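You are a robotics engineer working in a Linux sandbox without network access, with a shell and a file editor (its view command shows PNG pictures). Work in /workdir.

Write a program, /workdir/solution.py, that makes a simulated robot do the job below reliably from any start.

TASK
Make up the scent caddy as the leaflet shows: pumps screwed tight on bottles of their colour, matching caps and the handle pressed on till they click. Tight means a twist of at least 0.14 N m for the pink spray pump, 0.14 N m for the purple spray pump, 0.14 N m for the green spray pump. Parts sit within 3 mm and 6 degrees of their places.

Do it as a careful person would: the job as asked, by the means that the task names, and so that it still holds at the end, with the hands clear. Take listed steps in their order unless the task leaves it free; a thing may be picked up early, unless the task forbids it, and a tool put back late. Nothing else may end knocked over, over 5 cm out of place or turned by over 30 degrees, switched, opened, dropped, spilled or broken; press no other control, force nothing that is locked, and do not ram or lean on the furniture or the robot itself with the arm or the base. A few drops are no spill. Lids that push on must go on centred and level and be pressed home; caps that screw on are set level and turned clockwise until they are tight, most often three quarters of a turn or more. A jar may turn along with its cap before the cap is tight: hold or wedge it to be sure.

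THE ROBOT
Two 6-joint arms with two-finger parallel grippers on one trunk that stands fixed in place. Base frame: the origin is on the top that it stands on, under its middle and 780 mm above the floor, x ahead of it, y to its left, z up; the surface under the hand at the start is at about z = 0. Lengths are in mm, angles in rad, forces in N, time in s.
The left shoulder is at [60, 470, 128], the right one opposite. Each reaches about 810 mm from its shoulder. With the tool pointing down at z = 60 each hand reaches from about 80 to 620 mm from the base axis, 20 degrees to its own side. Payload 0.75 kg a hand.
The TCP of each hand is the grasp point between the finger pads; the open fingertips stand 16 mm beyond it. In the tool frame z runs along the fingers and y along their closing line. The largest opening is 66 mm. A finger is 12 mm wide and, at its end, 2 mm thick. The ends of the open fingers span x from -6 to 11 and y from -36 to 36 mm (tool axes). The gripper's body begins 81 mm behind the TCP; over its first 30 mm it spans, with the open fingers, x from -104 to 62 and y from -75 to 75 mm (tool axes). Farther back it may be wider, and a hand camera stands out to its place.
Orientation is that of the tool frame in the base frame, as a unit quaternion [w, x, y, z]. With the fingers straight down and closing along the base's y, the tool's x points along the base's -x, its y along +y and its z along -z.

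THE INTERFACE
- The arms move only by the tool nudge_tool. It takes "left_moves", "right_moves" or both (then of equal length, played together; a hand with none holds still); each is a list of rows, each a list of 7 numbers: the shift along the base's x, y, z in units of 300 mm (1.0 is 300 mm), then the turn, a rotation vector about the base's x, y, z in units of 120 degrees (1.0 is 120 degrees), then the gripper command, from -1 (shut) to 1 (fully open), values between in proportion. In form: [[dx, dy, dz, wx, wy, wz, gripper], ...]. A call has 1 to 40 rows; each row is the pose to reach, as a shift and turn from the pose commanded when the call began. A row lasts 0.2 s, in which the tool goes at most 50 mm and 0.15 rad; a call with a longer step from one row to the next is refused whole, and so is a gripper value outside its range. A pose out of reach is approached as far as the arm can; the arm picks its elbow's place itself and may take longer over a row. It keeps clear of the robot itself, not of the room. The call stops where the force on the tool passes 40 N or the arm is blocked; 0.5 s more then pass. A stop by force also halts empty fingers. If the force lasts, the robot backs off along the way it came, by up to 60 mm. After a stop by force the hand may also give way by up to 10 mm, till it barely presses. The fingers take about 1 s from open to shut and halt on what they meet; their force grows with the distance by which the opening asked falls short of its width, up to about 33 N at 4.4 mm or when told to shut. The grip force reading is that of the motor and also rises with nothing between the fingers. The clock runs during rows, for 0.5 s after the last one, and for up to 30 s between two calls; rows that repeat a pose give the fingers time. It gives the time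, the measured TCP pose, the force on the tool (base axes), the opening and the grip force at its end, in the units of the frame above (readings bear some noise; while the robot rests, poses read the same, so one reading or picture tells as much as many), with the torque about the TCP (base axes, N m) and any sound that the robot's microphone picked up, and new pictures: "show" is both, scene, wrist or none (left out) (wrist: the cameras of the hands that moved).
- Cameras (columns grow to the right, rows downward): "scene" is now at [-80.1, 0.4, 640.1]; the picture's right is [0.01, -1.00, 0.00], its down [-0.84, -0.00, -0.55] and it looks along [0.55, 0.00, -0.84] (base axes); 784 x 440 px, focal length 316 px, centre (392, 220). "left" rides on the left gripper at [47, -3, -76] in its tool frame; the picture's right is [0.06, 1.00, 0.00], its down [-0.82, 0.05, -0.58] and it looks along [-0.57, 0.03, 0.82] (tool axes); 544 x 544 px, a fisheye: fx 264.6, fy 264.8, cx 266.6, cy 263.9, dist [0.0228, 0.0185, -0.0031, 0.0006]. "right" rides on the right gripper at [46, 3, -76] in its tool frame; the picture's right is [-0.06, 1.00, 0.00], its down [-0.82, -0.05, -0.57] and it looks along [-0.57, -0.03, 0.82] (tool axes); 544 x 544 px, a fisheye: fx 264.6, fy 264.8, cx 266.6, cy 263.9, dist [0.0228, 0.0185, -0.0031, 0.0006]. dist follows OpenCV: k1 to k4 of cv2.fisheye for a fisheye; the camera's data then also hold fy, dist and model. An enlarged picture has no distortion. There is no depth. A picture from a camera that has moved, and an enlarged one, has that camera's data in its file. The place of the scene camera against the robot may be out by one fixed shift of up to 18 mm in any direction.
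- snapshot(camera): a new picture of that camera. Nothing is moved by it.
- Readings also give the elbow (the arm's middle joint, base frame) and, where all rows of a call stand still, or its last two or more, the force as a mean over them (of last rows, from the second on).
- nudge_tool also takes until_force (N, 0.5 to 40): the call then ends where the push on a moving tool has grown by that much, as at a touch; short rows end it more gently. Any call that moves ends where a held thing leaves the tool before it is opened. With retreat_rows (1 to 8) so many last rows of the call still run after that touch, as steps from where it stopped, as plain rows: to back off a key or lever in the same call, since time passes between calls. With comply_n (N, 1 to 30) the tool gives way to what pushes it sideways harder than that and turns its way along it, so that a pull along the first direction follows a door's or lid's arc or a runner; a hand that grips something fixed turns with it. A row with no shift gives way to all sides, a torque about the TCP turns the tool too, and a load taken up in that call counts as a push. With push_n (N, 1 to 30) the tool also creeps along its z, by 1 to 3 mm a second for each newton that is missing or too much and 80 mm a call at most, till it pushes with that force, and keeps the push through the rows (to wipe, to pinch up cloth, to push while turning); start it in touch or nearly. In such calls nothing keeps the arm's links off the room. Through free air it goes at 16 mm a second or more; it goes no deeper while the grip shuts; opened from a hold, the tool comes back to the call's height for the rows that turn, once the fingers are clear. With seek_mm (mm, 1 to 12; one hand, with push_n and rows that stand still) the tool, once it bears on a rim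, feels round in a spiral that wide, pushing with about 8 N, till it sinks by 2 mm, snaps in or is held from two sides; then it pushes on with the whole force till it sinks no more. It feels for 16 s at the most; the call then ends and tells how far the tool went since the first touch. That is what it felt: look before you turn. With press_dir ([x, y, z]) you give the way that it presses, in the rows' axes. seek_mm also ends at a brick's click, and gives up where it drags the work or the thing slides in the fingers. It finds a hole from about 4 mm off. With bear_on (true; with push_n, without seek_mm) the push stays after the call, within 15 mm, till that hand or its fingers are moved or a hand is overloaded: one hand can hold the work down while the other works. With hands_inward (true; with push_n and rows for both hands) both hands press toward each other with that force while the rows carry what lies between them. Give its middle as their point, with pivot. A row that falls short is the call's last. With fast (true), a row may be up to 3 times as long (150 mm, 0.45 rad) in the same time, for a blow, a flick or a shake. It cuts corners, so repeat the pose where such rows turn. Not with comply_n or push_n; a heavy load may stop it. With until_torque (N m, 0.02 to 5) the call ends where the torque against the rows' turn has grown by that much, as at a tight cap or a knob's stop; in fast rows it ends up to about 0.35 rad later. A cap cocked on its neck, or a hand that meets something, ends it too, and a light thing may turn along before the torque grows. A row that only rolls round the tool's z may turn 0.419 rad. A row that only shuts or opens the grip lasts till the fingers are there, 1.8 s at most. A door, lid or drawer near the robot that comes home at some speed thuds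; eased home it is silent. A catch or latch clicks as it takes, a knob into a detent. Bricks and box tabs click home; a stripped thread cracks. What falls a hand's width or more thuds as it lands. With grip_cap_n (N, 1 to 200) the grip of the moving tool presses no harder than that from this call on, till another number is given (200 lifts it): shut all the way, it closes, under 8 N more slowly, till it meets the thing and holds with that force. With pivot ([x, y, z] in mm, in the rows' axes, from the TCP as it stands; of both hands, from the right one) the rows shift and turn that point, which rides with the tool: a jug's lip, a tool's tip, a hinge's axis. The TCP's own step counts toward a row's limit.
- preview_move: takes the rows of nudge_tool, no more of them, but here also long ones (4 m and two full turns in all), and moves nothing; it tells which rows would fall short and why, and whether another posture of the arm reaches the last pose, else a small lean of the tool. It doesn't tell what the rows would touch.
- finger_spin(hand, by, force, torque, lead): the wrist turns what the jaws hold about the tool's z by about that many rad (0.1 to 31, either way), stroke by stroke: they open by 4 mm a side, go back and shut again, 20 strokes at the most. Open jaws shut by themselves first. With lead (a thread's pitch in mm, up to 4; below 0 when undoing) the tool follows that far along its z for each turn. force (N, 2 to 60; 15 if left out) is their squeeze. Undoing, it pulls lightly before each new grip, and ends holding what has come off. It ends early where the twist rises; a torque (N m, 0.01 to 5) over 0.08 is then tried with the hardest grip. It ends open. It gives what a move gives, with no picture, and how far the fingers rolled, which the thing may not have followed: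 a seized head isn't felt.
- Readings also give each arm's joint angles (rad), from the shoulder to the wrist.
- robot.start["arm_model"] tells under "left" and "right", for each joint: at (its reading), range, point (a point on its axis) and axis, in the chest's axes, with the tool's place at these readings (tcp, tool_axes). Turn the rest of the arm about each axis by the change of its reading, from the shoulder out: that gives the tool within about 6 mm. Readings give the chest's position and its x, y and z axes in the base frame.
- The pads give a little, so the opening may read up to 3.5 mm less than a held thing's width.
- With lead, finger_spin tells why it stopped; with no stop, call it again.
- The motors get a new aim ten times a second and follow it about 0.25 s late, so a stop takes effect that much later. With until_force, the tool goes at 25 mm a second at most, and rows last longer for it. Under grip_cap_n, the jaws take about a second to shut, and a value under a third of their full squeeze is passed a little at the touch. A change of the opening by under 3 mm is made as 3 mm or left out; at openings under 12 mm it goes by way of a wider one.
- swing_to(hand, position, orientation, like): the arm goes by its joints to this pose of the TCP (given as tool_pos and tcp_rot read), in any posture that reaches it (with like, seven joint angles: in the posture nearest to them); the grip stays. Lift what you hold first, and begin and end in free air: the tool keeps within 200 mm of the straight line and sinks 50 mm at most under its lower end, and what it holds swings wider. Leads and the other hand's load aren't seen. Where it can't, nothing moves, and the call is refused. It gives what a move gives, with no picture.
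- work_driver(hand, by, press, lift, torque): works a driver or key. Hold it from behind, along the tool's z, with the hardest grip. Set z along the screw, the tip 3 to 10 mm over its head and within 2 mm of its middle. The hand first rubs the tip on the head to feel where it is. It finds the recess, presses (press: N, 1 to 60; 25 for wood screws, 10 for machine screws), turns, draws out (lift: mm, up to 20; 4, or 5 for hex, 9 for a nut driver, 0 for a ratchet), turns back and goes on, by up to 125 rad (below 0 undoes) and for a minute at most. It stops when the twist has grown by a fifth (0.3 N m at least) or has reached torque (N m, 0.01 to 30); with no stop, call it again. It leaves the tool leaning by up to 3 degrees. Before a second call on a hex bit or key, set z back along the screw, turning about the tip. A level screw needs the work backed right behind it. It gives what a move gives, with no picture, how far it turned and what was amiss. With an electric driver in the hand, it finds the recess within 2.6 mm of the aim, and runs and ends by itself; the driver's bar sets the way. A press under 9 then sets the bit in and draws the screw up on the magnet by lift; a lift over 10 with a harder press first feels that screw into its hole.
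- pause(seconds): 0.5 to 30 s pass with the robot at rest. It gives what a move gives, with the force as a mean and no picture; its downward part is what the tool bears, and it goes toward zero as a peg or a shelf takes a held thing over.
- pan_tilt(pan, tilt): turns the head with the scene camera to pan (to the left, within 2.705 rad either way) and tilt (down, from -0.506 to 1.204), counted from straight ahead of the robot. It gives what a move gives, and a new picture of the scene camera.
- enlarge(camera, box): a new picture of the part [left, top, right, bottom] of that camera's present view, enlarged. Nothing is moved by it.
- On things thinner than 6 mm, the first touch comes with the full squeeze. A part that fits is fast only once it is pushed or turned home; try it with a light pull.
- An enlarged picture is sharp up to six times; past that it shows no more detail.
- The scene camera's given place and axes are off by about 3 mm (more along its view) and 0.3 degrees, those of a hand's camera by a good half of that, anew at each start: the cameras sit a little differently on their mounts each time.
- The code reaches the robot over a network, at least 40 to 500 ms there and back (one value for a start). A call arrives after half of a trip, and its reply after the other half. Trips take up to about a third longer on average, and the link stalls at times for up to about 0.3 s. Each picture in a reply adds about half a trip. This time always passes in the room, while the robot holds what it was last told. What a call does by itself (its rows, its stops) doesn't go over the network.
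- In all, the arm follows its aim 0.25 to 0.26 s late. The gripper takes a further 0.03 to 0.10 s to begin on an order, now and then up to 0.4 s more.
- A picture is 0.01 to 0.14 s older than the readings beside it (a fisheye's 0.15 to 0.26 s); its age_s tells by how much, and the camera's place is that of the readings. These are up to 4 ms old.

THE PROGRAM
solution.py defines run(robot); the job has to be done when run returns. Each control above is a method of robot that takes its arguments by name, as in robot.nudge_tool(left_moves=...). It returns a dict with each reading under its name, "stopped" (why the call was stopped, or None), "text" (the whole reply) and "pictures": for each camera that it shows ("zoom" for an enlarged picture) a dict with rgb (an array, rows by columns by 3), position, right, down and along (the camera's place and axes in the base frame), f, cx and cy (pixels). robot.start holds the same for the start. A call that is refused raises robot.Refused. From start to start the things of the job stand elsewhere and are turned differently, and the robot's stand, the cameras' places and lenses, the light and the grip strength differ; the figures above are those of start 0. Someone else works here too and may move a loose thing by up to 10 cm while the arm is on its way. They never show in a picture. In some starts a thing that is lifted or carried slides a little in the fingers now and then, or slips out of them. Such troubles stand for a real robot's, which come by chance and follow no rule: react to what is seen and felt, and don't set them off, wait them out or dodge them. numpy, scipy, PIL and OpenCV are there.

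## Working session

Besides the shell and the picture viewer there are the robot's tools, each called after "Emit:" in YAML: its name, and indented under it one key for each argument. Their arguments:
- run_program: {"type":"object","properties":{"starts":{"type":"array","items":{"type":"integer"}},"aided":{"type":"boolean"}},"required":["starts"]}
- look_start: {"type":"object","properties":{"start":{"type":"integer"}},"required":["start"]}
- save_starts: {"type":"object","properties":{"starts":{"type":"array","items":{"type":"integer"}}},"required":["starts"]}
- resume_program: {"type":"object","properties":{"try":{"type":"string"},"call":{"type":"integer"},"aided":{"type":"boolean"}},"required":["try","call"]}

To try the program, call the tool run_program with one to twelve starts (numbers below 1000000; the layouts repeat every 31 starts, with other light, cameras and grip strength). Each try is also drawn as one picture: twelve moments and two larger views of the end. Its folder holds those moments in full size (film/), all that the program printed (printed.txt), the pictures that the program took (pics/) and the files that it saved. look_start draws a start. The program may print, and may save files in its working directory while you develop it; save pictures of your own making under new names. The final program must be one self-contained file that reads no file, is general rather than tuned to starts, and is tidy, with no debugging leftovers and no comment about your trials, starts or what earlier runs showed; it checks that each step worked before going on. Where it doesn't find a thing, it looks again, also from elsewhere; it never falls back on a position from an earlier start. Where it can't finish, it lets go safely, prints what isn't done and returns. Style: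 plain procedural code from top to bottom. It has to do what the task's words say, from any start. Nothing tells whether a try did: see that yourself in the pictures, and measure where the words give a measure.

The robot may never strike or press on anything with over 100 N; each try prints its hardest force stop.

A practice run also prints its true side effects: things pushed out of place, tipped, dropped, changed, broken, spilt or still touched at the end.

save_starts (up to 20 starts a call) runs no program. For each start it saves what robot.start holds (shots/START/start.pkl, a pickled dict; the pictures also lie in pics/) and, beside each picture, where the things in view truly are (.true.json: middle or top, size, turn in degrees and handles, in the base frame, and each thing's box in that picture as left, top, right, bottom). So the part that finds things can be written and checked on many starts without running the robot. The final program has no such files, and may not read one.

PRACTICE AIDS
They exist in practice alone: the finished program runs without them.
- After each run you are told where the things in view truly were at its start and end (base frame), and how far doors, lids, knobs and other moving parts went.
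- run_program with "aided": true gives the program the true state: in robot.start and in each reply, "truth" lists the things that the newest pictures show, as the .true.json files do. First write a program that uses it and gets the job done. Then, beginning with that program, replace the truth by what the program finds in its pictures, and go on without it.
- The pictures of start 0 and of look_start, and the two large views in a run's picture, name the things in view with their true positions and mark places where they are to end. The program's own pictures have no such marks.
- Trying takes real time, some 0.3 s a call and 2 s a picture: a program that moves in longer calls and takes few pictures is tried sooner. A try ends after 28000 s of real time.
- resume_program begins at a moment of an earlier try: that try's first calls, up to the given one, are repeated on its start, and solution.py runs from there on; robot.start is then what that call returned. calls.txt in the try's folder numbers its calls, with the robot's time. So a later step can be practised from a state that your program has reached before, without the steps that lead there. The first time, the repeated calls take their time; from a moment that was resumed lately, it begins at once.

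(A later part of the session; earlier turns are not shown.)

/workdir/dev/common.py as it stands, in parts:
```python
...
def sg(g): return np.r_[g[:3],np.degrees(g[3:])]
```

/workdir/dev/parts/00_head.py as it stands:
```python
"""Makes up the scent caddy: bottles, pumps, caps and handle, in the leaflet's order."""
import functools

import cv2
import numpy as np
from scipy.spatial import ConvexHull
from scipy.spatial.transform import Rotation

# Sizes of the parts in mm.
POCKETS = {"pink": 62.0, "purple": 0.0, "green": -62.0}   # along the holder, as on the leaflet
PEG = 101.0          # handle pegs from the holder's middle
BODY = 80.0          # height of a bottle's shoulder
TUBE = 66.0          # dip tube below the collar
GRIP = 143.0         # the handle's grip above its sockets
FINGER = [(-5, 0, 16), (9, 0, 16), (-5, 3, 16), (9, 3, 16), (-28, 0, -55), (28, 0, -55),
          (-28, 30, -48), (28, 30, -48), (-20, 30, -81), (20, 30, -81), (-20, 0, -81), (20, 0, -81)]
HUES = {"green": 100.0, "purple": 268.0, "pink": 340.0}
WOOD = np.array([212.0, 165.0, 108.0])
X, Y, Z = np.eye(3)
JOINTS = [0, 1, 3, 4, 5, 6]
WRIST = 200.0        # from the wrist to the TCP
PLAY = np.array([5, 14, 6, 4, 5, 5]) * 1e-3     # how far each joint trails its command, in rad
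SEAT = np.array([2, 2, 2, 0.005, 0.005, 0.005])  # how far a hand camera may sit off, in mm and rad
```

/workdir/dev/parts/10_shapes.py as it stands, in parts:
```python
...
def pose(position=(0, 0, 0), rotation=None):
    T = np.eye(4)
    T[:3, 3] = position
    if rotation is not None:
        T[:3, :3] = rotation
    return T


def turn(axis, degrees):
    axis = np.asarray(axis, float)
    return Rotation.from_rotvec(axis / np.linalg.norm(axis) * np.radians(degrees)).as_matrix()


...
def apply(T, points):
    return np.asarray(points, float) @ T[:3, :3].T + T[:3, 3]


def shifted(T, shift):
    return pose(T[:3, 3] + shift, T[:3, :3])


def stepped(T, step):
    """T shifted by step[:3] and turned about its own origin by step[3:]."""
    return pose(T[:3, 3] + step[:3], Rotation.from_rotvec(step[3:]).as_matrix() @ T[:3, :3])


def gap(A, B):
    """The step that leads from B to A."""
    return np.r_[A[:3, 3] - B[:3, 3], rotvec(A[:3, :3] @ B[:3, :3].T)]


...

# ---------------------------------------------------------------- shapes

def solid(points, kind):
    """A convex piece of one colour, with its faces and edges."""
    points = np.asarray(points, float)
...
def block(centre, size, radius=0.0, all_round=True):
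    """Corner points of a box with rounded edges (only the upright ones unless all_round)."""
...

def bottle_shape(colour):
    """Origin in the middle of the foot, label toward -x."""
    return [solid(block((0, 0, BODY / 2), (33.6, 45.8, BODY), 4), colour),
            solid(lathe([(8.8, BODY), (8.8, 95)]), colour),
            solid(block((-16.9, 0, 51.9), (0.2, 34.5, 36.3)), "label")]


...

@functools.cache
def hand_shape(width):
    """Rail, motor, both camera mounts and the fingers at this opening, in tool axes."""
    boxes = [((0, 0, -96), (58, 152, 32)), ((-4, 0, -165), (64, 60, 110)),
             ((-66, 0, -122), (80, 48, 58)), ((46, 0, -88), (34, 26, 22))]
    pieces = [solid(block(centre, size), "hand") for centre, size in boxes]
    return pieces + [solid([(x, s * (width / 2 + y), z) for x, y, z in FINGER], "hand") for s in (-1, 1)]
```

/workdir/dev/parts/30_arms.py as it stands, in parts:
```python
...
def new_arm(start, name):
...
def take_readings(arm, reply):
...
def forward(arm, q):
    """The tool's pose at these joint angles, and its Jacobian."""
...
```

```bash
cd /workdir && cat dev/parts/20_vision.py dev/parts/30_arms.py; cat dev/common.py dev/build.sh
```

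```text
# ---------------------------------------------------------------- pictures

def camera_pose(picture):
    axes = np.array([picture["right"], picture["down"], picture["along"]], float).T
    return pose(picture["position"], Rotation.from_matrix(axes).as_matrix())


def project(picture, points):
    """Array coordinates of points that are given in the camera's axes."""
    centre = np.array([picture["cx"], picture["cy"]]) - 0.5
    focal = np.array([picture["f"], picture.get("fy", picture["f"])])
    if "dist" not in picture:
        return centre + focal * points[..., :2] / np.maximum(points[..., 2:], 1e-3)
    r = np.maximum(np.hypot(points[..., 0], points[..., 1]), 1e-9)
    a = np.arctan2(r, points[..., 2])
    bent = a * np.polyval([*picture["dist"][::-1], 1], np.minimum(a, 1.5) ** 2)
    return centre + focal * points[..., :2] * (bent / r)[..., None]


def sight_lines(picture, pixels):
    """Unit vectors in the camera's axes through the given array coordinates."""
    centre = np.array([picture["cx"], picture["cy"]]) - 0.5
    flat = (np.asarray(pixels, float) - centre) / [picture["f"], picture.get("fy", picture["f"])]
    if "dist" not in picture:
        return unit(np.concatenate([flat, np.ones_like(flat[..., :1])], -1))
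    bent = a = np.linalg.norm(flat, axis=-1, keepdims=True)
    for _ in range(6):
        a = bent / np.polyval([*picture["dist"][::-1], 1], a ** 2)
    return np.concatenate([unit(flat) * np.sin(a), np.cos(a)], -1)


def in_view(picture, pixels, margin=2):
    height, width = picture["rgb"].shape[:2]
    u, v = pixels[..., 0], pixels[..., 1]
    inside = (u > margin) & (v > margin) & (u < width - 1 - margin) & (v < height - 1 - margin)
    if "dist" in picture:
        inside &= np.hypot(u - picture["cx"], v - picture["cy"]) < 1.06 * picture["f"]
        inside &= v < picture["cy"] + 0.72 * picture["f"]
    return inside


def sample(image, pixels):
    grid = np.ascontiguousarray(pixels.reshape(len(pixels), -1, 2), np.float32)
    values = cv2.remap(image, grid, None, cv2.INTER_LINEAR, borderMode=cv2.BORDER_REPLICATE)
    return values.reshape(pixels.shape[:-1] + image.shape[2:])


def ramp(values, zero, one):
    return np.clip((values - zero) / (one - zero), 0, 1)


def prepare(picture):
    """Adds hue, saturation and brightness, with the light evened out on the board's wood."""
    rgb = cv2.GaussianBlur(np.asarray(picture["rgb"], np.float32), (0, 0), 0.7)
    hue, sat, val = cv2.split(cv2.cvtColor(rgb, cv2.COLOR_RGB2HSV))
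    wood = (abs(hue - 34) < 14) & (sat > 0.25) & (sat < 0.75) & (val > 70)
    if wood.mean() > 0.01:
        rgb = rgb * (WOOD / np.median(rgb[wood], axis=0)).astype(np.float32)
    picture.update(even=rgb, hsv=cv2.split(cv2.cvtColor(rgb, cv2.COLOR_RGB2HSV)), maps={})
    return picture


def likeness(picture, kind):
    """How much each pixel looks like a piece of this kind."""
    if kind not in picture["maps"]:
        hue, sat, val = picture["hsv"]
        if kind in HUES:
            off = abs((hue - HUES[kind] + 180) % 360 - 180)
            like = ramp(off, 34, 20) * ramp(sat, 0.12, 0.28) * ramp(val, 30, 55)
        elif kind == "wood":
            like = ramp(abs(hue - 33), 16, 8) * ramp(sat, 0.2, 0.35) * ramp(val, 70, 110)
        elif kind == "brown":
            like = ramp(abs(hue - 18), 13, 8) * ramp(sat, 0.25, 0.4) * ramp(val, 25, 45)
        elif kind in ("white", "label", "tube"):
            like = ramp(sat, 0.42, 0.16) * ramp(val, 60, 100)
        elif kind == "grey":
            like = ramp(sat, 0.45, 0.25) * ramp(val, 190, 140)
        else:
            like = -2.5 * np.log(val + 20)
        picture["maps"][kind] = like.astype(np.float32)
    return picture["maps"][kind]


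# ---------------------------------------------------------------- fitting shapes to pictures

def first_hits(eye, rays, placed):
    """For each ray from the eye the index of the first piece that it meets, or -1."""
    nearest, which = np.full(len(rays), np.inf), np.full(len(rays), -1)
    for i, (piece, T) in enumerate(placed):
        to_centre = apply(T, piece["centre"]) - eye
        along = rays @ to_centre
        near = np.flatnonzero(to_centre @ to_centre - np.maximum(along, 0) ** 2 < piece["radius"] ** 2)
        if not len(near) or to_centre @ to_centre < 20 ** 2:
            continue
        faces = piece["faces"]
        height = faces[:, :3] @ apply(inv(T), eye) + faces[:, 3]
        slope = rays[near] @ T[:3, :3] @ faces[:, :3].T
        t = -height / np.where(abs(slope) < 1e-9, 1e-9, slope)
        enter = np.where(slope < 0, t, -np.inf).max(1)
        leave = np.where(slope >= 0, t, np.inf).min(1)
        hit = (enter < leave) & (enter > 0) & (enter < nearest[near])
        nearest[near[hit]], which[near[hit]] = enter[hit], i
    return which


def chain(names, poses):
    """The product of poses, given by name or outright."""
    T = np.eye(4)
    for name in names:
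        T = T @ (poses[name] if isinstance(name, str) else name)
    return T


def outline(picture, camera, bodies, poses, spacing):
    """Visible outline points of the bodies, each with its place in the picture and its normal."""
    eye, placed, owner, found = camera[:3, 3], [], [], []
    for b, (pieces, names) in enumerate(bodies):
        T = chain(names, poses)
        local = apply(inv(T), eye)
        for piece in pieces:
            placed.append((piece, T))
            owner.append(b)
            e = piece["edges"]
            e = e[(e[:, 6:9] @ local + e[:, 9] > 0) != (e[:, 10:13] @ local + e[:, 13] > 0)]
            if piece["kind"] == "hand" or not len(e):
                continue
            length = np.linalg.norm(unit(e[:, :3] - local) - unit(e[:, 3:6] - local), axis=1) * picture["f"]
            ends = np.cumsum(length)
            step = max(spacing * (2.5 if piece["kind"] == "wood" else 1), ends[-1] / 400)
            marks = np.arange(step / 2, ends[-1], step)
            k = np.searchsorted(ends, marks)
            e, share = e[k], ((ends[k] - marks) / length[k])[:, None]
            points = e[:, :3] * share + e[:, 3:6] * (1 - share)
            out = unit(np.cross(e[:, 3:6] - e[:, :3], points - local))
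            out *= np.sign(np.sum(out * (points - piece["centre"]), 1, keepdims=True))
            found.append(np.c_[points, apply(T, points), out @ T[:3, :3].T,
                               unit(e[:, 3:6] - e[:, :3]) @ T[:3, :3].T, np.full(len(e), len(placed) - 1)])
    found = np.vstack(found)
    found = found[in_view(picture, project(picture, apply(inv(camera), found[:, 3:6])))]
    rays, out, index = unit(found[:, 3:6] - eye), found[:, 6:9] / picture["f"], found[:, 12].astype(int)
    kinds = np.array([piece["kind"] for piece, _ in placed] + [""])
    hits = first_hits(eye, unit(np.vstack([rays - out, rays + out, rays + 4 * out, rays - 4 * out])), placed)
    inner, outer, beyond, within = hits.reshape(4, -1)
    kind = kinds[index]
    keep = (inner == index) & (kinds[outer] != kind) & (kinds[beyond] != kind)
    keep &= (kinds[outer] != "hand") & (kinds[beyond] != "hand") & (kinds[within] != "hand")
    keep &= (kind != "wood") | (outer < 0)
    keep &= (kind != "pocket") | (kinds[outer] == "white")
    keep &= (kind != "white") | (kinds[outer] != "pocket")
    found, index = found[keep], index[keep]
    seen = apply(inv(camera), found[:, 3:6])
    pixels = project(picture, seen)
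    tangent = unit(project(picture, seen + 0.05 * found[:, 9:12] @ camera[:3, :3]) - pixels)
    normal = tangent[:, ::-1] * [1, -1]
    outward = project(picture, seen + 0.05 * found[:, 6:9] @ camera[:3, :3]) - pixels
    normal *= np.sign(np.sum(normal * outward, 1, keepdims=True))
    return {"local": found[:, :3], "pixels": pixels, "normal": normal, "kind": kinds[index],
            "body": np.array(owner)[index]}


def find_edges(picture, marks, reach):
    """How far out along each normal the piece's colour ends, and how clear that is."""
    step = max(0.5, reach / 24)
    span = max(3, int(round(2 / step)))
    count = int(reach / step) + span + 1
    offsets = np.arange(-count, count + 1) * step
    lines = marks["pixels"][:, None] + marks["normal"][:, None] * offsets[:, None]
    like = np.zeros(lines.shape[:2], np.float32)
    for kind in set(marks["kind"]):
        like[marks["kind"] == kind] = sample(likeness(picture, kind), lines[marks["kind"] == kind])
    kernel = np.r_[np.ones(span), 0, -np.ones(span)][None] / span
    drop = np.minimum(cv2.filter2D(like, -1, kernel, borderType=cv2.BORDER_REPLICATE), 1)
    drop *= in_view(picture, lines, 1) * (abs(offsets) <= reach)
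    best = np.argmax(drop * (1 - 0.4 * abs(offsets) / reach), 1)
    rows = np.arange(len(best))
    offset, clear = offsets[best], ramp(drop[rows, best], 0.15, 0.5)
    if reach <= 8:
        colours = sample(picture["even"], lines)
        slope = np.sum(np.gradient(colours, axis=1) ** 2, -1)
        for _ in range(3):
            weight = slope ** 1.5 * np.exp(-((offsets - offset[:, None]) / 1.6) ** 2) + 1e-12
            offset = weight @ offsets / weight.sum(1)
    return offset, clear


def fit(views, bodies, poses, slack, reaches):
    """Moves the poses named in slack till the bodies' outlines lie on the views' edges.

    views: (picture, chain of its camera); bodies: (pieces, chain); slack: for each pose that may
    move its six standard deviations, in mm and degrees. Gives the poses, their covariance and, for
    each body, the number of outline points and the share of them that lie on an edge.
    """
    prior, poses, names = poses, dict(poses), list(slack)
    scale = np.concatenate([np.r_[slack[n][:3], np.radians(slack[n][3:])] for n in names])

    def misfit(trial, matches):
        rest = []
        for (picture, camera), marks in zip(views, matches):
            back = inv(chain(camera, trial))
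            T = np.array([back @ chain(links, trial) for _, links in bodies])[marks["body"]]
            seen = np.einsum("nij,nj->ni", T[:, :3, :3], marks["local"]) + T[:, :3, 3]
            rest.append(np.sum((project(picture, seen) - marks["pixels"]) * marks["normal"], 1) - marks["offset"])
        return np.concatenate(rest)

    def moved(step):
        return {**poses, **{n: stepped(poses[n], step[6 * i:6 * i + 6]) for i, n in enumerate(names)}}

    for reach in reaches:
        matches = []
        for picture, camera in views:
            marks = outline(picture, chain(camera, poses), bodies, poses, 5 if reach > 8 else 3)
            marks["offset"], marks["clear"] = np.zeros((2, len(marks["kind"])))
            if len(marks["kind"]):
                marks["offset"], marks["clear"] = find_edges(picture, marks, reach)
            matches.append(marks)
        clear = np.concatenate([marks["clear"] for marks in matches])
        rest = misfit(poses, matches)
        slopes = np.array([misfit(moved(s * 1e-3), matches) - rest for s in np.diag(scale)]).T * 1e3
        drift = np.concatenate([gap(poses[n], prior[n]) for n in names]) / scale
        step = np.zeros(len(scale))
        for width in np.geomspace(reach, max(0.7, reach / 6), 8):
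            weight = clear / (1 + ((rest + slopes @ step) / width) ** 2) ** 2 / max(1.5, reach / 2) ** 2
            weighted = slopes.T * weight
            step = -np.linalg.solve(weighted @ slopes + np.eye(len(scale)), weighted @ rest + drift)
        poses = moved(step * scale)
    good = (abs(rest + slopes @ step) < 1.5) & (clear > 0.3)
    body = np.concatenate([marks["body"] for marks in matches])
    points = np.bincount(body, minlength=len(bodies))
    spread = np.linalg.inv(weighted @ slopes + np.eye(len(scale))) * np.outer(scale, scale)
    return {"poses": poses, "points": points, "covariance": spread,
            "share": np.bincount(body, good, len(bodies)) / np.maximum(points, 1)}


# ---------------------------------------------------------------- the arms

def new_arm(start, name):
    model = start["arm_model"][name]
    chest = pose(start["chest position"], np.array(start["chest axes"]).T)
    arm = {"name": name, "at": np.array(model["at"])[JOINTS], "range": np.array(model["range"])[JOINTS],
           "points": apply(chest, np.array(model["point"])[JOINTS]),
           "axes": unit(np.array(model["axis"])[JOINTS] @ chest[:3, :3].T),
           "tcp": chest @ pose(model["tcp"], Rotation.from_matrix(np.array(model["tool_axes"]).T).as_matrix()),
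           "errors": np.zeros(24), "doubt": np.eye(24), "rest": np.zeros(6), "play": np.zeros(6),
           "grip": 1.0, "holds": None}
    take_readings(arm, start)
    arm["mount"] = inv(arm["read"]) @ camera_pose(start["pictures"][name])
    return arm


def take_readings(arm, reply):
    name = arm["name"]
    arm["read"] = pose(reply[name + "_tool_pos"], Rotation.from_quat(np.roll(reply[name + "_tcp_rot"], -1)).as_matrix())
    arm["q"] = np.array(reply[name + "_joint angles"])[JOINTS]
    arm["width"] = reply[name + "_width"]
    arm["force"] = np.array(reply[name + "_force"])
    arm["moment"] = np.array(reply[name + "_moment"])


def forward(arm, q):
    """The tool's pose at these joint angles, and its Jacobian."""
    turns = Rotation.from_rotvec(arm["axes"] * (q - arm["at"])[:, None]).as_matrix()
    T, axes, points = np.eye(4), [], []
    for R, axis, point in zip(turns, arm["axes"], arm["points"]):
        axes.append(T[:3, :3] @ axis)
        points.append(T[:3, :3] @ point + T[:3, 3])
        T = T @ pose(point - R @ point, R)
    T = T @ arm["tcp"]
    return T, np.c_[np.cross(axes, T[:3, 3] - np.array(points)), axes].T


def stretch(arm, T):
    """How far from the shoulder the wrist is with the tool at T."""
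    return np.linalg.norm(apply(T, [0, 0, -WRIST]) - arm["points"][1])


def inverse(arm, T):
    """Joint angles for the pose with the elbow up and the forearm unflipped, or None."""
    if stretch(arm, T) > 602:
        return None
    q = arm["at"].copy()
    to_wrist, at_wrist = (p - arm["points"][0] for p in (apply(T, [0, 0, -WRIST]), arm["points"][4]))
    q[0] += np.arctan2(np.cross(at_wrist, to_wrist)[2], at_wrist[:2] @ to_wrist[:2]) * arm["axes"][0, 2]
    for _ in range(40):
        here, J = forward(arm, q)
        off = gap(T, here)
        if abs(off[:3]).max() < 0.05 and abs(off[3:]).max() < 3e-4:
            q[5] = (q[5] + np.pi) % (2 * np.pi) - np.pi
            inside = np.all((q > arm["range"][:, 0] + 0.05) & (q < arm["range"][:, 1] - 0.05))
            return q if inside and q[4] > 0 else None
        step = np.linalg.solve(J + 1e-9 * np.eye(6), off)
        q = q + np.clip(step, [-0.3] * 5 + [-1.5], [0.3] * 5 + [1.5])
    return None


def error_terms(arm, q):
    """How the 24 unknowns of an arm move its tool: joint zeros, sag, the stand, the camera's seat."""
    T, J = forward(arm, q)
    stand, seat = np.eye(6), np.kron(np.eye(2), T[:3, :3])
    stand[:3, 3:] = np.cross(np.eye(3), T[:3, 3] - arm["points"][1]).T
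    return np.hstack([J * [0.01, 0.015, 0.015, 0.04, 0.04, 0.06], J * J[2] * 3e-5,
                      stand * [10, 10, 3, 0.004, 0.004, 0.008], seat * SEAT])


def correction(arm, q):
    return error_terms(arm, q)[:, :18] @ arm["errors"][:18] + arm["rest"]


def tool_pose(arm):
    """Where the tool truly is, as far as the pictures have shown."""
    return stepped(arm["read"], correction(arm, arm["q"]))


def eye_seat(arm):
    """The hand camera's pose in the tool's axes."""
    return stepped(np.eye(4), arm["errors"][18:] * SEAT) @ arm["mount"]


def learn(arm, seen, covariance):
    """Takes a tool pose that was measured in a picture into the arm's error model."""
    camera = seen @ eye_seat(arm)
    A, P = error_terms(arm, arm["q"]), arm["doubt"]
    noise = covariance + np.diag([0.4] * 3 + [0.002] * 3) ** 2
    gain = P @ A.T @ np.linalg.inv(A @ P @ A.T + noise)
    arm["errors"] = arm["errors"] + gain @ (gap(camera @ inv(arm["mount"]), arm["read"]) - A @ arm["errors"])
    arm["doubt"] = P - gain @ A @ P + 1e-4 * np.eye(24)
    arm["rest"] = np.zeros(6)
    arm["rest"] = gap(camera @ inv(eye_seat(arm)), arm["read"]) - correction(arm, arm["q"])


def call(job, control, **arguments):
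    reply = getattr(job["robot"], control)(**arguments)
    if "left_tool_pos" in reply:
        for arm in job["arms"].values():
            take_readings(arm, reply)
    return reply


def nudge(job, arm, steps, **options):
    """Plays rows, given as steps from the pose commanded now."""
    rows = [[*(step[:3] / 300), *(np.degrees(step[3:]) / 120), arm["grip"]] for step in np.array(steps, float)]
    before, J = arm["q"], forward(arm, arm["q"])[1]
    reply = call(job, "nudge_tool", **{arm["name"] + "_moves": np.array(rows).tolist()}, **options)
    moved = arm["q"] - before
    taken_up = np.clip(arm["play"] + np.linalg.solve(J, steps[-1]) - moved, -PLAY, PLAY)
    arm["play"] = np.where(abs(moved) > 0.004, np.sign(moved) * PLAY, taken_up)
    return reply


def correct(job, arm, target, gain=1.0, **options):
    """One short move toward the target, with an allowance for the joints' friction."""
    J = forward(arm, arm["q"])[1]
    wanted = np.linalg.solve(J, gap(target, tool_pose(arm)))
    allowance = (np.sign(wanted) * PLAY - arm["play"]) * ramp(abs(wanted), 0.001, 0.004)
    step = J @ (gain * wanted + job.get("k", 0.7) * allowance)
    count = int(max(np.linalg.norm(step[:3]) / 4, np.linalg.norm(step[3:]) / 0.03)) + 1
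    return nudge(job, arm, np.linspace(0, 1, min(count, 30) + 1)[1:, None] * step, **options)
import glob,pickle,json,time,sys,os
import numpy as np,cv2
np.set_printoptions(suppress=True,linewidth=200,precision=2)
src=''.join(open(f).read() for f in sorted(glob.glob('/workdir/dev/parts/[0-8]*.py')))
exec(compile(src,'parts','exec'),globals())
def loadpic(path):
    p=json.load(open(path[:-4]+'.json')); p['rgb']=cv2.imread(path)[...,::-1].copy()
    if 'dist' in p: p['dist']=np.array(p['dist'])
    return p
def draw(pic,cam,bodies,poses,k=1,reach=4):
    im=cv2.resize(np.ascontiguousarray(pic['rgb'][...,::-1]),None,fx=k,fy=k,interpolation=cv2.INTER_CUBIC)
    m=outline(pic,chain(cam,poses),bodies,poses,3)
    if not len(m['kind']): return im
    off,cl=find_edges(pic,m,reach)
    for p,o,c in zip(m['pixels'],off,cl):
        col=(0,0,255) if c<.3 else (255,255,0) if abs(o)<1 else (0,255,255)
        q=(p+.5)*k-.5
        cv2.circle(im,(int(q[0]*16),int(q[1]*16)),14,col,-1,cv2.LINE_AA,4)
    return im
def truth(s):
    T={}
    for c in ['scene','left','right']:
        for t in json.load(open(f'/workdir/shots/{s}/pics/000_{c}.true.json'))['things']: T[t['name']]=t
    return T
def true_bodies(s):
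    T=truth(s); h=T['white bottle holder']['centre']; B=[(BOARD,['board'])]; P={'board':pose([h[0],h[1],0])}
    for c in HUES:
        for n,nm,f,dz in(('bottle','scent bottle',bottle_shape,9),('pump','spray pump',pump_shape,85),('cap','dust cap',cap_shape,None)):
            t=T[f'{c} {nm}']
            if t['tilt']: continue
            P[c+n]=pose([*t['centre'][:2],dz or t['foot_top_z'][0]]);B.append((f(c),[c+n]))
    P['handle']=pose([*T['grey carrying handle']['centre'][:2],9]);B.append((handle_shape(),['handle']))
    return B,P
BOARD=board_shape()
def quatT(r,h):
    q=r[h+'_tcp_rot']; return pose(r[h+'_tool_pos'],Rotation.from_quat([q[1],q[2],q[3],q[0]]).as_matrix())
def sg(g): return np.r_[g[:3],np.degrees(g[3:])]
#!/bin/bash
# usage: build.sh [test-file]  -> solution.py
cd /workdir
if [ -n "$1" ]; then cat dev/parts/[0-8]*.py "$1" > solution.py; else cat dev/parts/[0-9]*.py > solution.py; fi
python3 -c "import ast;ast.parse(open('solution.py').read())"
```

```bash
cd /workdir && cat dev/x1.py; cat dev/t4.py; ls runs; cat shots/2/pics/000_scene.true.json | head -c 3500
```

```text
def grasp_axes(yaw,tilt): return turn(Z,yaw)@turn(Y,-tilt)@np.diag([-1.,1,-1])
def run(robot):
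    import pickle
    s=robot.start; job={'robot':robot,'arms':{h:new_arm(s,h) for h in('left','right')}}
    L,R=job['arms']['left'],job['arms']['right']
    def far(arm,T):
        g=gap(T,tool_pose(arm)); n=int(max(np.linalg.norm(g[:3])/30,np.linalg.norm(g[3:])/.12))+1
        return nudge(job,arm,np.r_[np.linspace(0,1,n+1)[1:],1,1][:,None]*g)
    far(L,pose([200,400,300],grasp_axes(0,0)))
    far(R,pose([200,-400,330],grasp_axes(0,0)))
    r=robot.pan_tilt(pan=0,tilt=.95)
    p=r['pictures']['scene']
    t=[t for t in r['truth'] if 'cap' in t['name'] and t['tilt']>45][0]
    print(t)
    u=project(p,apply(inv(camera_pose(p)),t['centre']))
    r=robot.enlarge(camera='scene',box=[u[0]-65,u[1]-37,u[0]+65,u[1]+37])
    c=np.array(t['centre'])
    far(R,pose(c+[0,50,150],grasp_axes(-90,0)))
    far(R,pose(c+[0,20,60],grasp_axes(-90,0)))
    r=robot.snapshot(camera='right');p=r['pictures']['right']
    u=project(p,apply(inv(camera_pose(p)),t['centre']))
    r=robot.enlarge(camera='right',box=[u[0]-70,u[1]-70,u[0]+70,u[1]+70])
exec(open('/workdir/dev/common.py').read())
sys.path.insert(0,'dev'); import kin0
from scipy.optimize import least_squares
log=pickle.load(open('runs/006_start0/log.pkl','rb'))
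st=pickle.load(open('shots/0/start.pkl','rb'))
B,P=true_bodies(0)
D={'left':[],'right':[]}
for i,(h,r,pic) in enumerate(log):
    pic=prepare(dict(pic)); H=quatT(r,h); M=inv(H)@camera_pose(pic)
    bodies=B+[(hand_shape(r[h+'_width']),['hand'])]
    Q,sup=fit([(pic,['hand',M])],bodies,{**P,'hand':H},{'hand':[10,10,10,5,5,5]},[40,20,12,6,3,3])
    D[h].append((np.array(r[h+'_joint angles'])[kin0.J6],H,Q['hand'],M))
for h in D:
    m=kin0.mk(st,h)
    print(h,'mount spread',np.std([sg(gap(d[3],D[h][0][3])) for d in D[h]],0),D[h][0][3][:3,3])
    def basis(q,H):
        p,R,J=kin0.fk(m,q,True)
        T=np.zeros((6,6));T[:3,:3]=T[3:,3:]=H[:3,:3]
        return J,T
    for name in ('off','off+mount','off+mount+base','off+mount+flex'):
        A=[];b=[]
        for q,H,Ht,M in D[h]:
            J,T=basis(q,H)
            cols=[J*np.radians(2)]
            if 'mount' in name: cols.append(T*[2,2,2,.01,.01,.01])
            if 'base' in name:
                Bm=np.eye(6);Bm[:3,3:]=np.cross(np.eye(3),H[:3,3]-m['pt'][1]).T
                cols.append(Bm*[3,3,3,.005,.005,.005])
            if 'flex' in name: cols.append(J*(J[2]/300*.01))
            w=np.array([1/.3]*3+[1/np.radians(.1)]*3)
            A.append(np.hstack(cols)*w[:,None]);b.append(gap(Ht,H)*w)
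        A=np.vstack(A);b=np.concatenate(b)
        x=np.linalg.solve(A.T@A+np.eye(A.shape[1]),A.T@b)
        res=(b-A@x).reshape(-1,6)/w
        print(name,x,'\n   rms',sg(res.std(0)),'max',sg(abs(res).max(0)))
    print(np.array([sg(r) for r in res]))
002_start1
004_start0
005_start0
006_start0
007_start0
008_start0
009_start0
010_start12
010_start2
{"time_s": 0.0, "things": [{"name": "pink scent bottle", "centre": [305.0, 225.0, 57.0], "size": [46.0, 34.0, 95.0], "yaw": -90.0, "tilt": 0, "foot_top_z": [9.0, 104.0], "box": [289, 200, 319, 232]}, {"name": "purple scent bottle", "centre": [305.0, 150.0, 57.0], "size": [46.0, 34.0, 95.0], "yaw": -90.0, "tilt": 0, "foot_top_z": [9.0, 104.0], "box": [323, 201, 349, 234]}, {"name": "green scent bottle", "centre": [305.0, 300.0, 57.0], "size": [46.0, 34.0, 95.0], "yaw": -90.0, "tilt": 0, "foot_top_z": [9.0, 104.0], "box": [256, 198, 288, 231]}, {"name": "pink spray pump", "centre": [385.0, -327.0, 71.0], "size": [27.0, 27.0, 104.0], "yaw": -90.0, "tilt": 0, "foot_top_z": [19.0, 123.0], "box": [534, 178, 555, 208]}, {"name": "purple spray pump", "centre": [385.0, -265.0, 71.0], "size": [27.0, 27.0, 104.0], "yaw": -90.0, "tilt": 0, "foot_top_z": [19.0, 123.0], "box": [508, 177, 527, 207]}, {"name": "green spray pump", "centre": [385.0, -203.0, 71.0], "size": [27.0, 27.0, 104.0], "yaw": -90.0, "tilt": 0, "foot_top_z": [19.0, 123.0], "box": [483, 176, 499, 206]}, {"name": "pink dust cap", "centre": [257.0, -415.0, 12.0], "size": [25.0, 25.0, 26.0], "yaw": 2.0, "tilt": 88, "foot_top_z": [-5.0, 28.0], "box": [575, 252, 593, 263]}, {"name": "purple dust cap", "centre": [290.0, -265.0, 22.0], "size": [25.0, 25.0, 26.0], "yaw": -90.0, "tilt": 0, "foot_top_z": [9.0, 35.0], "box": [509, 232, 523, 246]}, {"name": "green dust cap", "centre":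 [290.0, -203.0, 22.0], "size": [25.0, 25.0, 26.0], "yaw": -90.0, "tilt": 0, "foot_top_z": [9.0, 35.0], "box": [482, 231, 495, 245]}, {"name": "grey carrying handle", "centre": [420.0, 225.0, 84.0], "size": [218.0, 16.0, 150.0], "yaw": -90.0, "tilt": 0, "foot_top_z": [9.0, 159.0], "box": [262, 145, 359, 194]}, {"name": "white bottle holder", "centre": [335.0, -20.0, 31.0], "size": [222.0, 52.0, 43.0], "yaw": -90.0, "tilt": 0, "foot_top_z": [9.0, 52.0], "box": [363, 204, 458, 232]}, {"name": "scent sprayer board", "centre": [345.0, -20.0, 43.0], "size": [740.0, 320.0, 85.0], "yaw": -90.0, "tilt": 0, "foot_top_z": [0.0, 85.0], "box": [242, 165, 581, 289]}, {"name": "leaflet", "centre": [630.0, 150.0, 133.0], "size": [420.0, 193.0, 265.0], "yaw": -90.0, "tilt": 0, "foot_top_z": [0.0, 265.0], "box": [263, 37, 435, 165]}, {"name": "bunch of keys", "centre": [208.0, -444.0, 4.0], "size": [53.0, 62.0, 7.0], "yaw": -90.0, "tilt": 0, "foot_top_z": [0.0, 7.0], "box": [592, 269, 611, 293]}, {"name": "spray head", "centre": [624.0, -415.0, 111.0], "size": [85.0, 34.0, 194.0], "yaw": 152.0, "tilt": 0, "foot_top_z": [14.0, 208.0], "box": [551, 83, 587, 138]}, {"name": "left brass key", "centre": [200.0, -468.0, 2.0], "moves": "turns", "axis": [0.0, 0.0, 1.0], "pivot": [213.0, -461.0, 0.0], "now": -60.0, "shut_open": [-60.0, 60.0], "box": [606, 276, 627, 298]}]}
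```

View /workdir/start0/pics/000_scene.png

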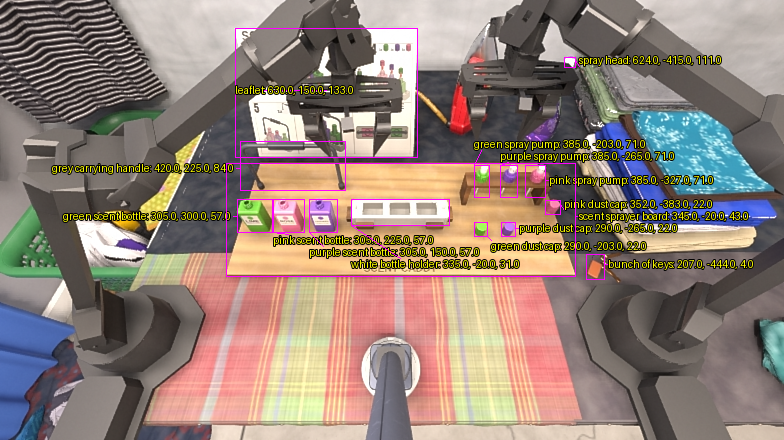

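```bash
cd /workdir && python3 -c "
exec(open('dev/common.py').read())
import scipy; print(scipy.__version__, cv2.__version__, np.__version__, sys.version)
np.set_printoptions(precision=4)
st=pickle.load(open('shots/0/start.pkl','rb'))
print(st['arm_model']['left'])
print({k:v for k,v in st.items() if k not in('pictures','arm_model','text')})
p=st['pictures']['left']; print({k:v for k,v in p.items() if k!='rgb'})
"; head -30 runs/006_start0/calls.txt | cut -c1-300; cat runs/010_start2/printed.txt | head
```

```text
1.16.1 4.12.0 2.3.5 3.13.15 (main, Aug  5 2026, 12:25:43) [GCC 15.3.0]
{'at': [1.0732, 0.48677, 0.0, 0.69551, 0.00052, 1.98409, 1.06675], 'range': [[-3.05433, 3.05433], [-1.81514, 1.22173], [0.0, 0.0], [0.03491, 3.10669], [-3.05433, 3.05433], [-1.8326, 2.19911], [-3.05433, 3.05433]], 'point': [[60.0, 470.0, -48.0], [60.0, 470.0, 0.0], [60.0, 470.0, 0.0], [152.1, 300.4, 237.3], [240.4, 137.8, 313.1], [284.6, 56.4, 351.0], [283.3, 58.7, 246.2]], 'axis': [[0.0, 0.0, -1.0], [0.8788, 0.4773, 0.0], [0.0, 0.0, 0.0], [0.8788, 0.4773, 0.0], [-0.4417, 0.8133, -0.3788], [0.8788, 0.4771, -0.0004], [0.0122, -0.0217, 0.9997]], 'slides': [False, False, False, False, False, False, False], 'tcp': [282.2, 60.8, 151.3], 'tool_axes': [[-0.9999, 0.0058, 0.0116], [0.006, 0.9997, 0.0216], [-0.0114, 0.0217, -0.9997]]}
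{'stopped': None, 'time': 0.0, 'left_tool_pos': [282.3, 60.6, 279.1], 'left_tcp_rot': [-0.006, 0.003, 1.0, 0.011], 'left_force': [0.3, 0.5, 0.6], 'left_moment': [-0.03, 0.01, -0.01], 'left_width': 65.9, 'left_gripper_force': 0.0, 'left_joint angles': [1.073, 0.487, 0.0, 0.696, 0.0, 1.984, 1.066], 'left_elbow': [152.0, 300.0, 365.1], 'right_tool_pos': [308.9, -171.6, 287.5], 'right_tcp_rot': [-0.006, -0.003, 1.0, -0.007], 'right_force': [-0.3, 0.4, -0.1], 'right_moment': [0.01, -0.03, 0.02], 'right_width': 65.9, 'right_gripper_force': 0.1, 'right_joint angles': [0.876, 0.14, 0.0, 1.194, 0.002, 1.827, 0.869], 'right_elbow': [124.9, -393.0, 416.9], 'chest position': [-0.3, 0.0, 127.8], 'chest axes': [[1.0, -0.0002, 0.0], [0.0002, 1.0, 0.0], [0.0, 0.0, 1.0]], 'head pan, tilt': [0.005, 0.993]}
{'position': array([236.9,  56.4, 354.6]), 'right': array([-0.0535,  0.9983,  0.0226]), 'down': array([0.8233, 0.0313, 0.5667]), 'along': array([ 0.5651,  0.0489, -0.8236]), 'f': 264.6, 'cx': 266.6, 'cy': 263.9, 'fy': 264.8, 'dist': array([ 0.0228,  0.0185, -0.0031,  0.0006]), 'model': 'fisheye', 'age_s': 0.167}
1 2.9 s nudge_tool
2 4.5 s nudge_tool
3 6.0 s nudge_tool
4 6.3 s snapshot
5 8.4 s nudge_tool
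6 8.7 s snapshot
7 11.4 s nudge_tool
8 11.6 s snapshot
9 14.3 s nudge_tool
10 14.6 s snapshot
11 17.3 s nudge_tool
12 17.6 s snapshot
13 22.9 s nudge_tool
14 23.1 s snapshot
15 25.8 s nudge_tool
16 26.1 s snapshot
17 28.7 s nudge_tool
18 29.0 s snapshot
19 31.3 s nudge_tool
20 31.6 s snapshot
21 33.5 s nudge_tool
22 33.7 s snapshot
23 37.8 s nudge_tool
24 38.0 s snapshot
25 42.1 s nudge_tool
26 42.4 s snapshot
27 45.0 s nudge_tool
28 46.6 s nudge_tool
29 46.8 s snapshot
30 48.8 s nudge_tool
{'name': 'pink dust cap', 'centre': [257.0, -415.0, 12.0], 'size': [25.0, 25.0, 26.0], 'yaw': 2.0, 'tilt': 88, 'foot_top_z': [-5.0, 28.0]}
```

```bash
cd /workdir && python3 - <<'EOF'
import re
p='dev/parts/10_shapes.py'; s=open(p).read()
s=s.replace('''def turn(axis, degrees):
    axis = np.asarray(axis, float)
    return Rotation.from_rotvec(axis / np.linalg.norm(axis) * np.radians(degrees)).as_matrix()
''','''def spin(vector):
    return cv2.Rodrigues(np.array(vector, float))[0]


def turn(axis, degrees):
    return spin(axis * np.radians(degrees))
''')
s=s.replace('''def shifted(T, shift):
    return pose(T[:3, 3] + shift, T[:3, :3])
''','''def raised(T, rise):
    return pose(T[:3, 3] + Z * rise, T[:3, :3])
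''')
s=s.replace("Rotation.from_rotvec(step[3:]).as_matrix() @ T[:3, :3])","spin(step[3:]) @ T[:3, :3])")
s=s.replace('''

# ---------------------------------------------------------------- shapes
''','''

def angle_about(axis, a, b):
    """The turn about the axis that takes a toward b."""
    return np.arctan2(axis @ np.cross(a, b), a @ b - (axis @ a) * (axis @ b))


# ---------------------------------------------------------------- shapes
''')
s+='''

@functools.cache
def shape(name):
    """The pieces of a thing, such as "board" or "pink pump"."""
    *colour, kind = name.split()
    return {"board": board_shape, "bottle": bottle_shape, "pump": pump_shape, "cap": cap_shape,
            "handle": handle_shape, "room": room_shape}[kind](*colour)


def kind_of(name):
    return name.split()[-1]
'''
s=s.replace('''def bottle_shape(colour):''','''def room_shape():
    """The table, and the space round the board that is left to other things, in the board's axes."""
    boxes = [((0, 0, -20), (700, 1100, 40)), ((245, 0, 135), (100, 1000, 270)),
             ((50, 520, 70), (300, 100, 140)), ((50, -520, 70), (300, 100, 140))]
    return [solid(block(centre, size), "room") for centre, size in boxes]


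def bottle_shape(colour):''')
open(p,'w').write(s)

p='dev/parts/20_vision.py'; s=open(p).read()
s=s.replace("for b, (pieces, names) in enumerate(bodies):","for b, (pieces, names) in enumerate(bodies.values()):")
s=s.replace("for _, links in bodies])","for _, links in bodies.values()])")
s=s.replace('''    views: (picture, chain of its camera); bodies: (pieces, chain); slack: for each pose that may
    move its six standard deviations, in mm and degrees. Gives the poses, their covariance and, for
    each body, the number of outline points and the share of them that lie on an edge.''','''    views: (picture, chain of its camera); bodies: (pieces, chain) by name; slack: for each pose that
    may move its six standard deviations, in mm and degrees. Gives the poses, their covariance and,
    for each body, the number of outline points and the share of them that lie on an edge.''')
s=s.replace('''    return {"poses": poses, "points": points, "covariance": spread,
            "share": np.bincount(body, good, len(bodies)) / np.maximum(points, 1)}''','''    share = np.bincount(body, good, len(bodies)) / np.maximum(points, 1)
    return {"poses": poses, "covariance": spread,
            "points": dict(zip(bodies, points)), "share": dict(zip(bodies, share))}''')
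open(p,'w').write(s)

p='dev/parts/30_arms.py'; s=open(p).read()
a=s.index('def forward'); b=s.index('def error_terms')
s=s[:a]+'''def forward(arm, q):
    """The tool's pose at these joint angles, and its Jacobian."""
    T, axes, points = np.eye(4), [], []
    for change, axis, point in zip(q - arm["at"], arm["axes"], arm["points"]):
        axes.append(T[:3, :3] @ axis)
        points.append(apply(T, point))
        T = T @ pose(point, spin(axis * change)) @ pose(-point)
    T = T @ arm["tcp"]
    return T, np.c_[np.cross(axes, T[:3, 3] - np.array(points)), axes].T


def stretch(arm, T):
    """How far from the shoulder the wrist is with the tool at T."""
    return np.linalg.norm(apply(T, -WRIST * Z) - arm["points"][1])


def inverse(arm, T):
    """Joint angles for the pose, with the elbow up and the wrist bent as at the start."""
    axes, (shoulder, elbow, wrist) = arm["axes"], arm["points"][[1, 2, 4]]
    aim, upper, fore = apply(T, -WRIST * Z) - shoulder, elbow - shoulder, wrist - elbow
    bend = (aim @ aim - upper @ upper - fore @ fore) / (2 * np.linalg.norm(upper) * np.linalg.norm(fore))
    d = np.zeros(6)
    d[0] = angle_about(axes[0], wrist - shoulder, aim)
    d[2] = np.arccos(np.clip(bend, -1, 1)) - angle_about(axes[2], upper, fore)
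    d[1] = angle_about(axes[1], upper + spin(axes[2] * d[2]) @ fore, aim @ spin(axes[0] * d[0]))
    R = (spin(axes[0] * d[0]) @ spin(axes[1] * d[1]) @ spin(axes[2] * d[2])).T @ T[:3, :3] @ arm["tcp"][:3, :3].T
    d[3] = angle_about(axes[3], axes[5], R @ axes[5])
    d[4] = angle_about(axes[4], axes[5], R @ axes[5] @ spin(axes[3] * d[3]))
    d[5] = angle_about(axes[5], axes[4], R @ axes[4] @ spin(axes[3] * d[3]) @ spin(axes[4] * d[4]))
    return (arm["at"] + d + np.pi) % (2 * np.pi) - np.pi


def reachable(arm, T):
    if stretch(arm, T) > STRETCH:
        return False
    q = inverse(arm, T)
    return np.all((q > arm["range"][:, 0] + 0.12) & (q < arm["range"][:, 1] - 0.12)) and q[4] > 0.3


'''+s[b:]
s=s.replace('job.get("k", 0.7)','0.7')
open(p,'w').write(s)
p='dev/parts/00_head.py'; s=open(p).read()
s=s.replace('PLAY =','STRETCH = 594.0      # the farthest that the wrist is sent from the shoulder\nPLAY =')
open(p,'w').write(s)
EOF
python3 -c "
exec(open('/workdir/dev/common.py').read())
np.set_printoptions(precision=3)
st=pickle.load(open('shots/0/start.pkl','rb'))
log=pickle.load(open('runs/006_start0/log.pkl','rb'))
A={h:new_arm(st,h) for h in('left','right')}
E=[]
for h,r,pic in log:
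    a=A[h]; take_readings(a,r); t=time.time(); q=inverse(a,a['read']); dt=time.time()-t
    E.append(np.r_[q-a['q'],sg(gap(forward(a,q)[0],a['read']))])
print(abs(np.array(E)).max(0),dt)
"
```

```text
[0.002 0.003 0.006 0.002 0.004 0.002 0.273 0.219 0.293 0.001 0.002 0.001] 0.00031256675720214844
```

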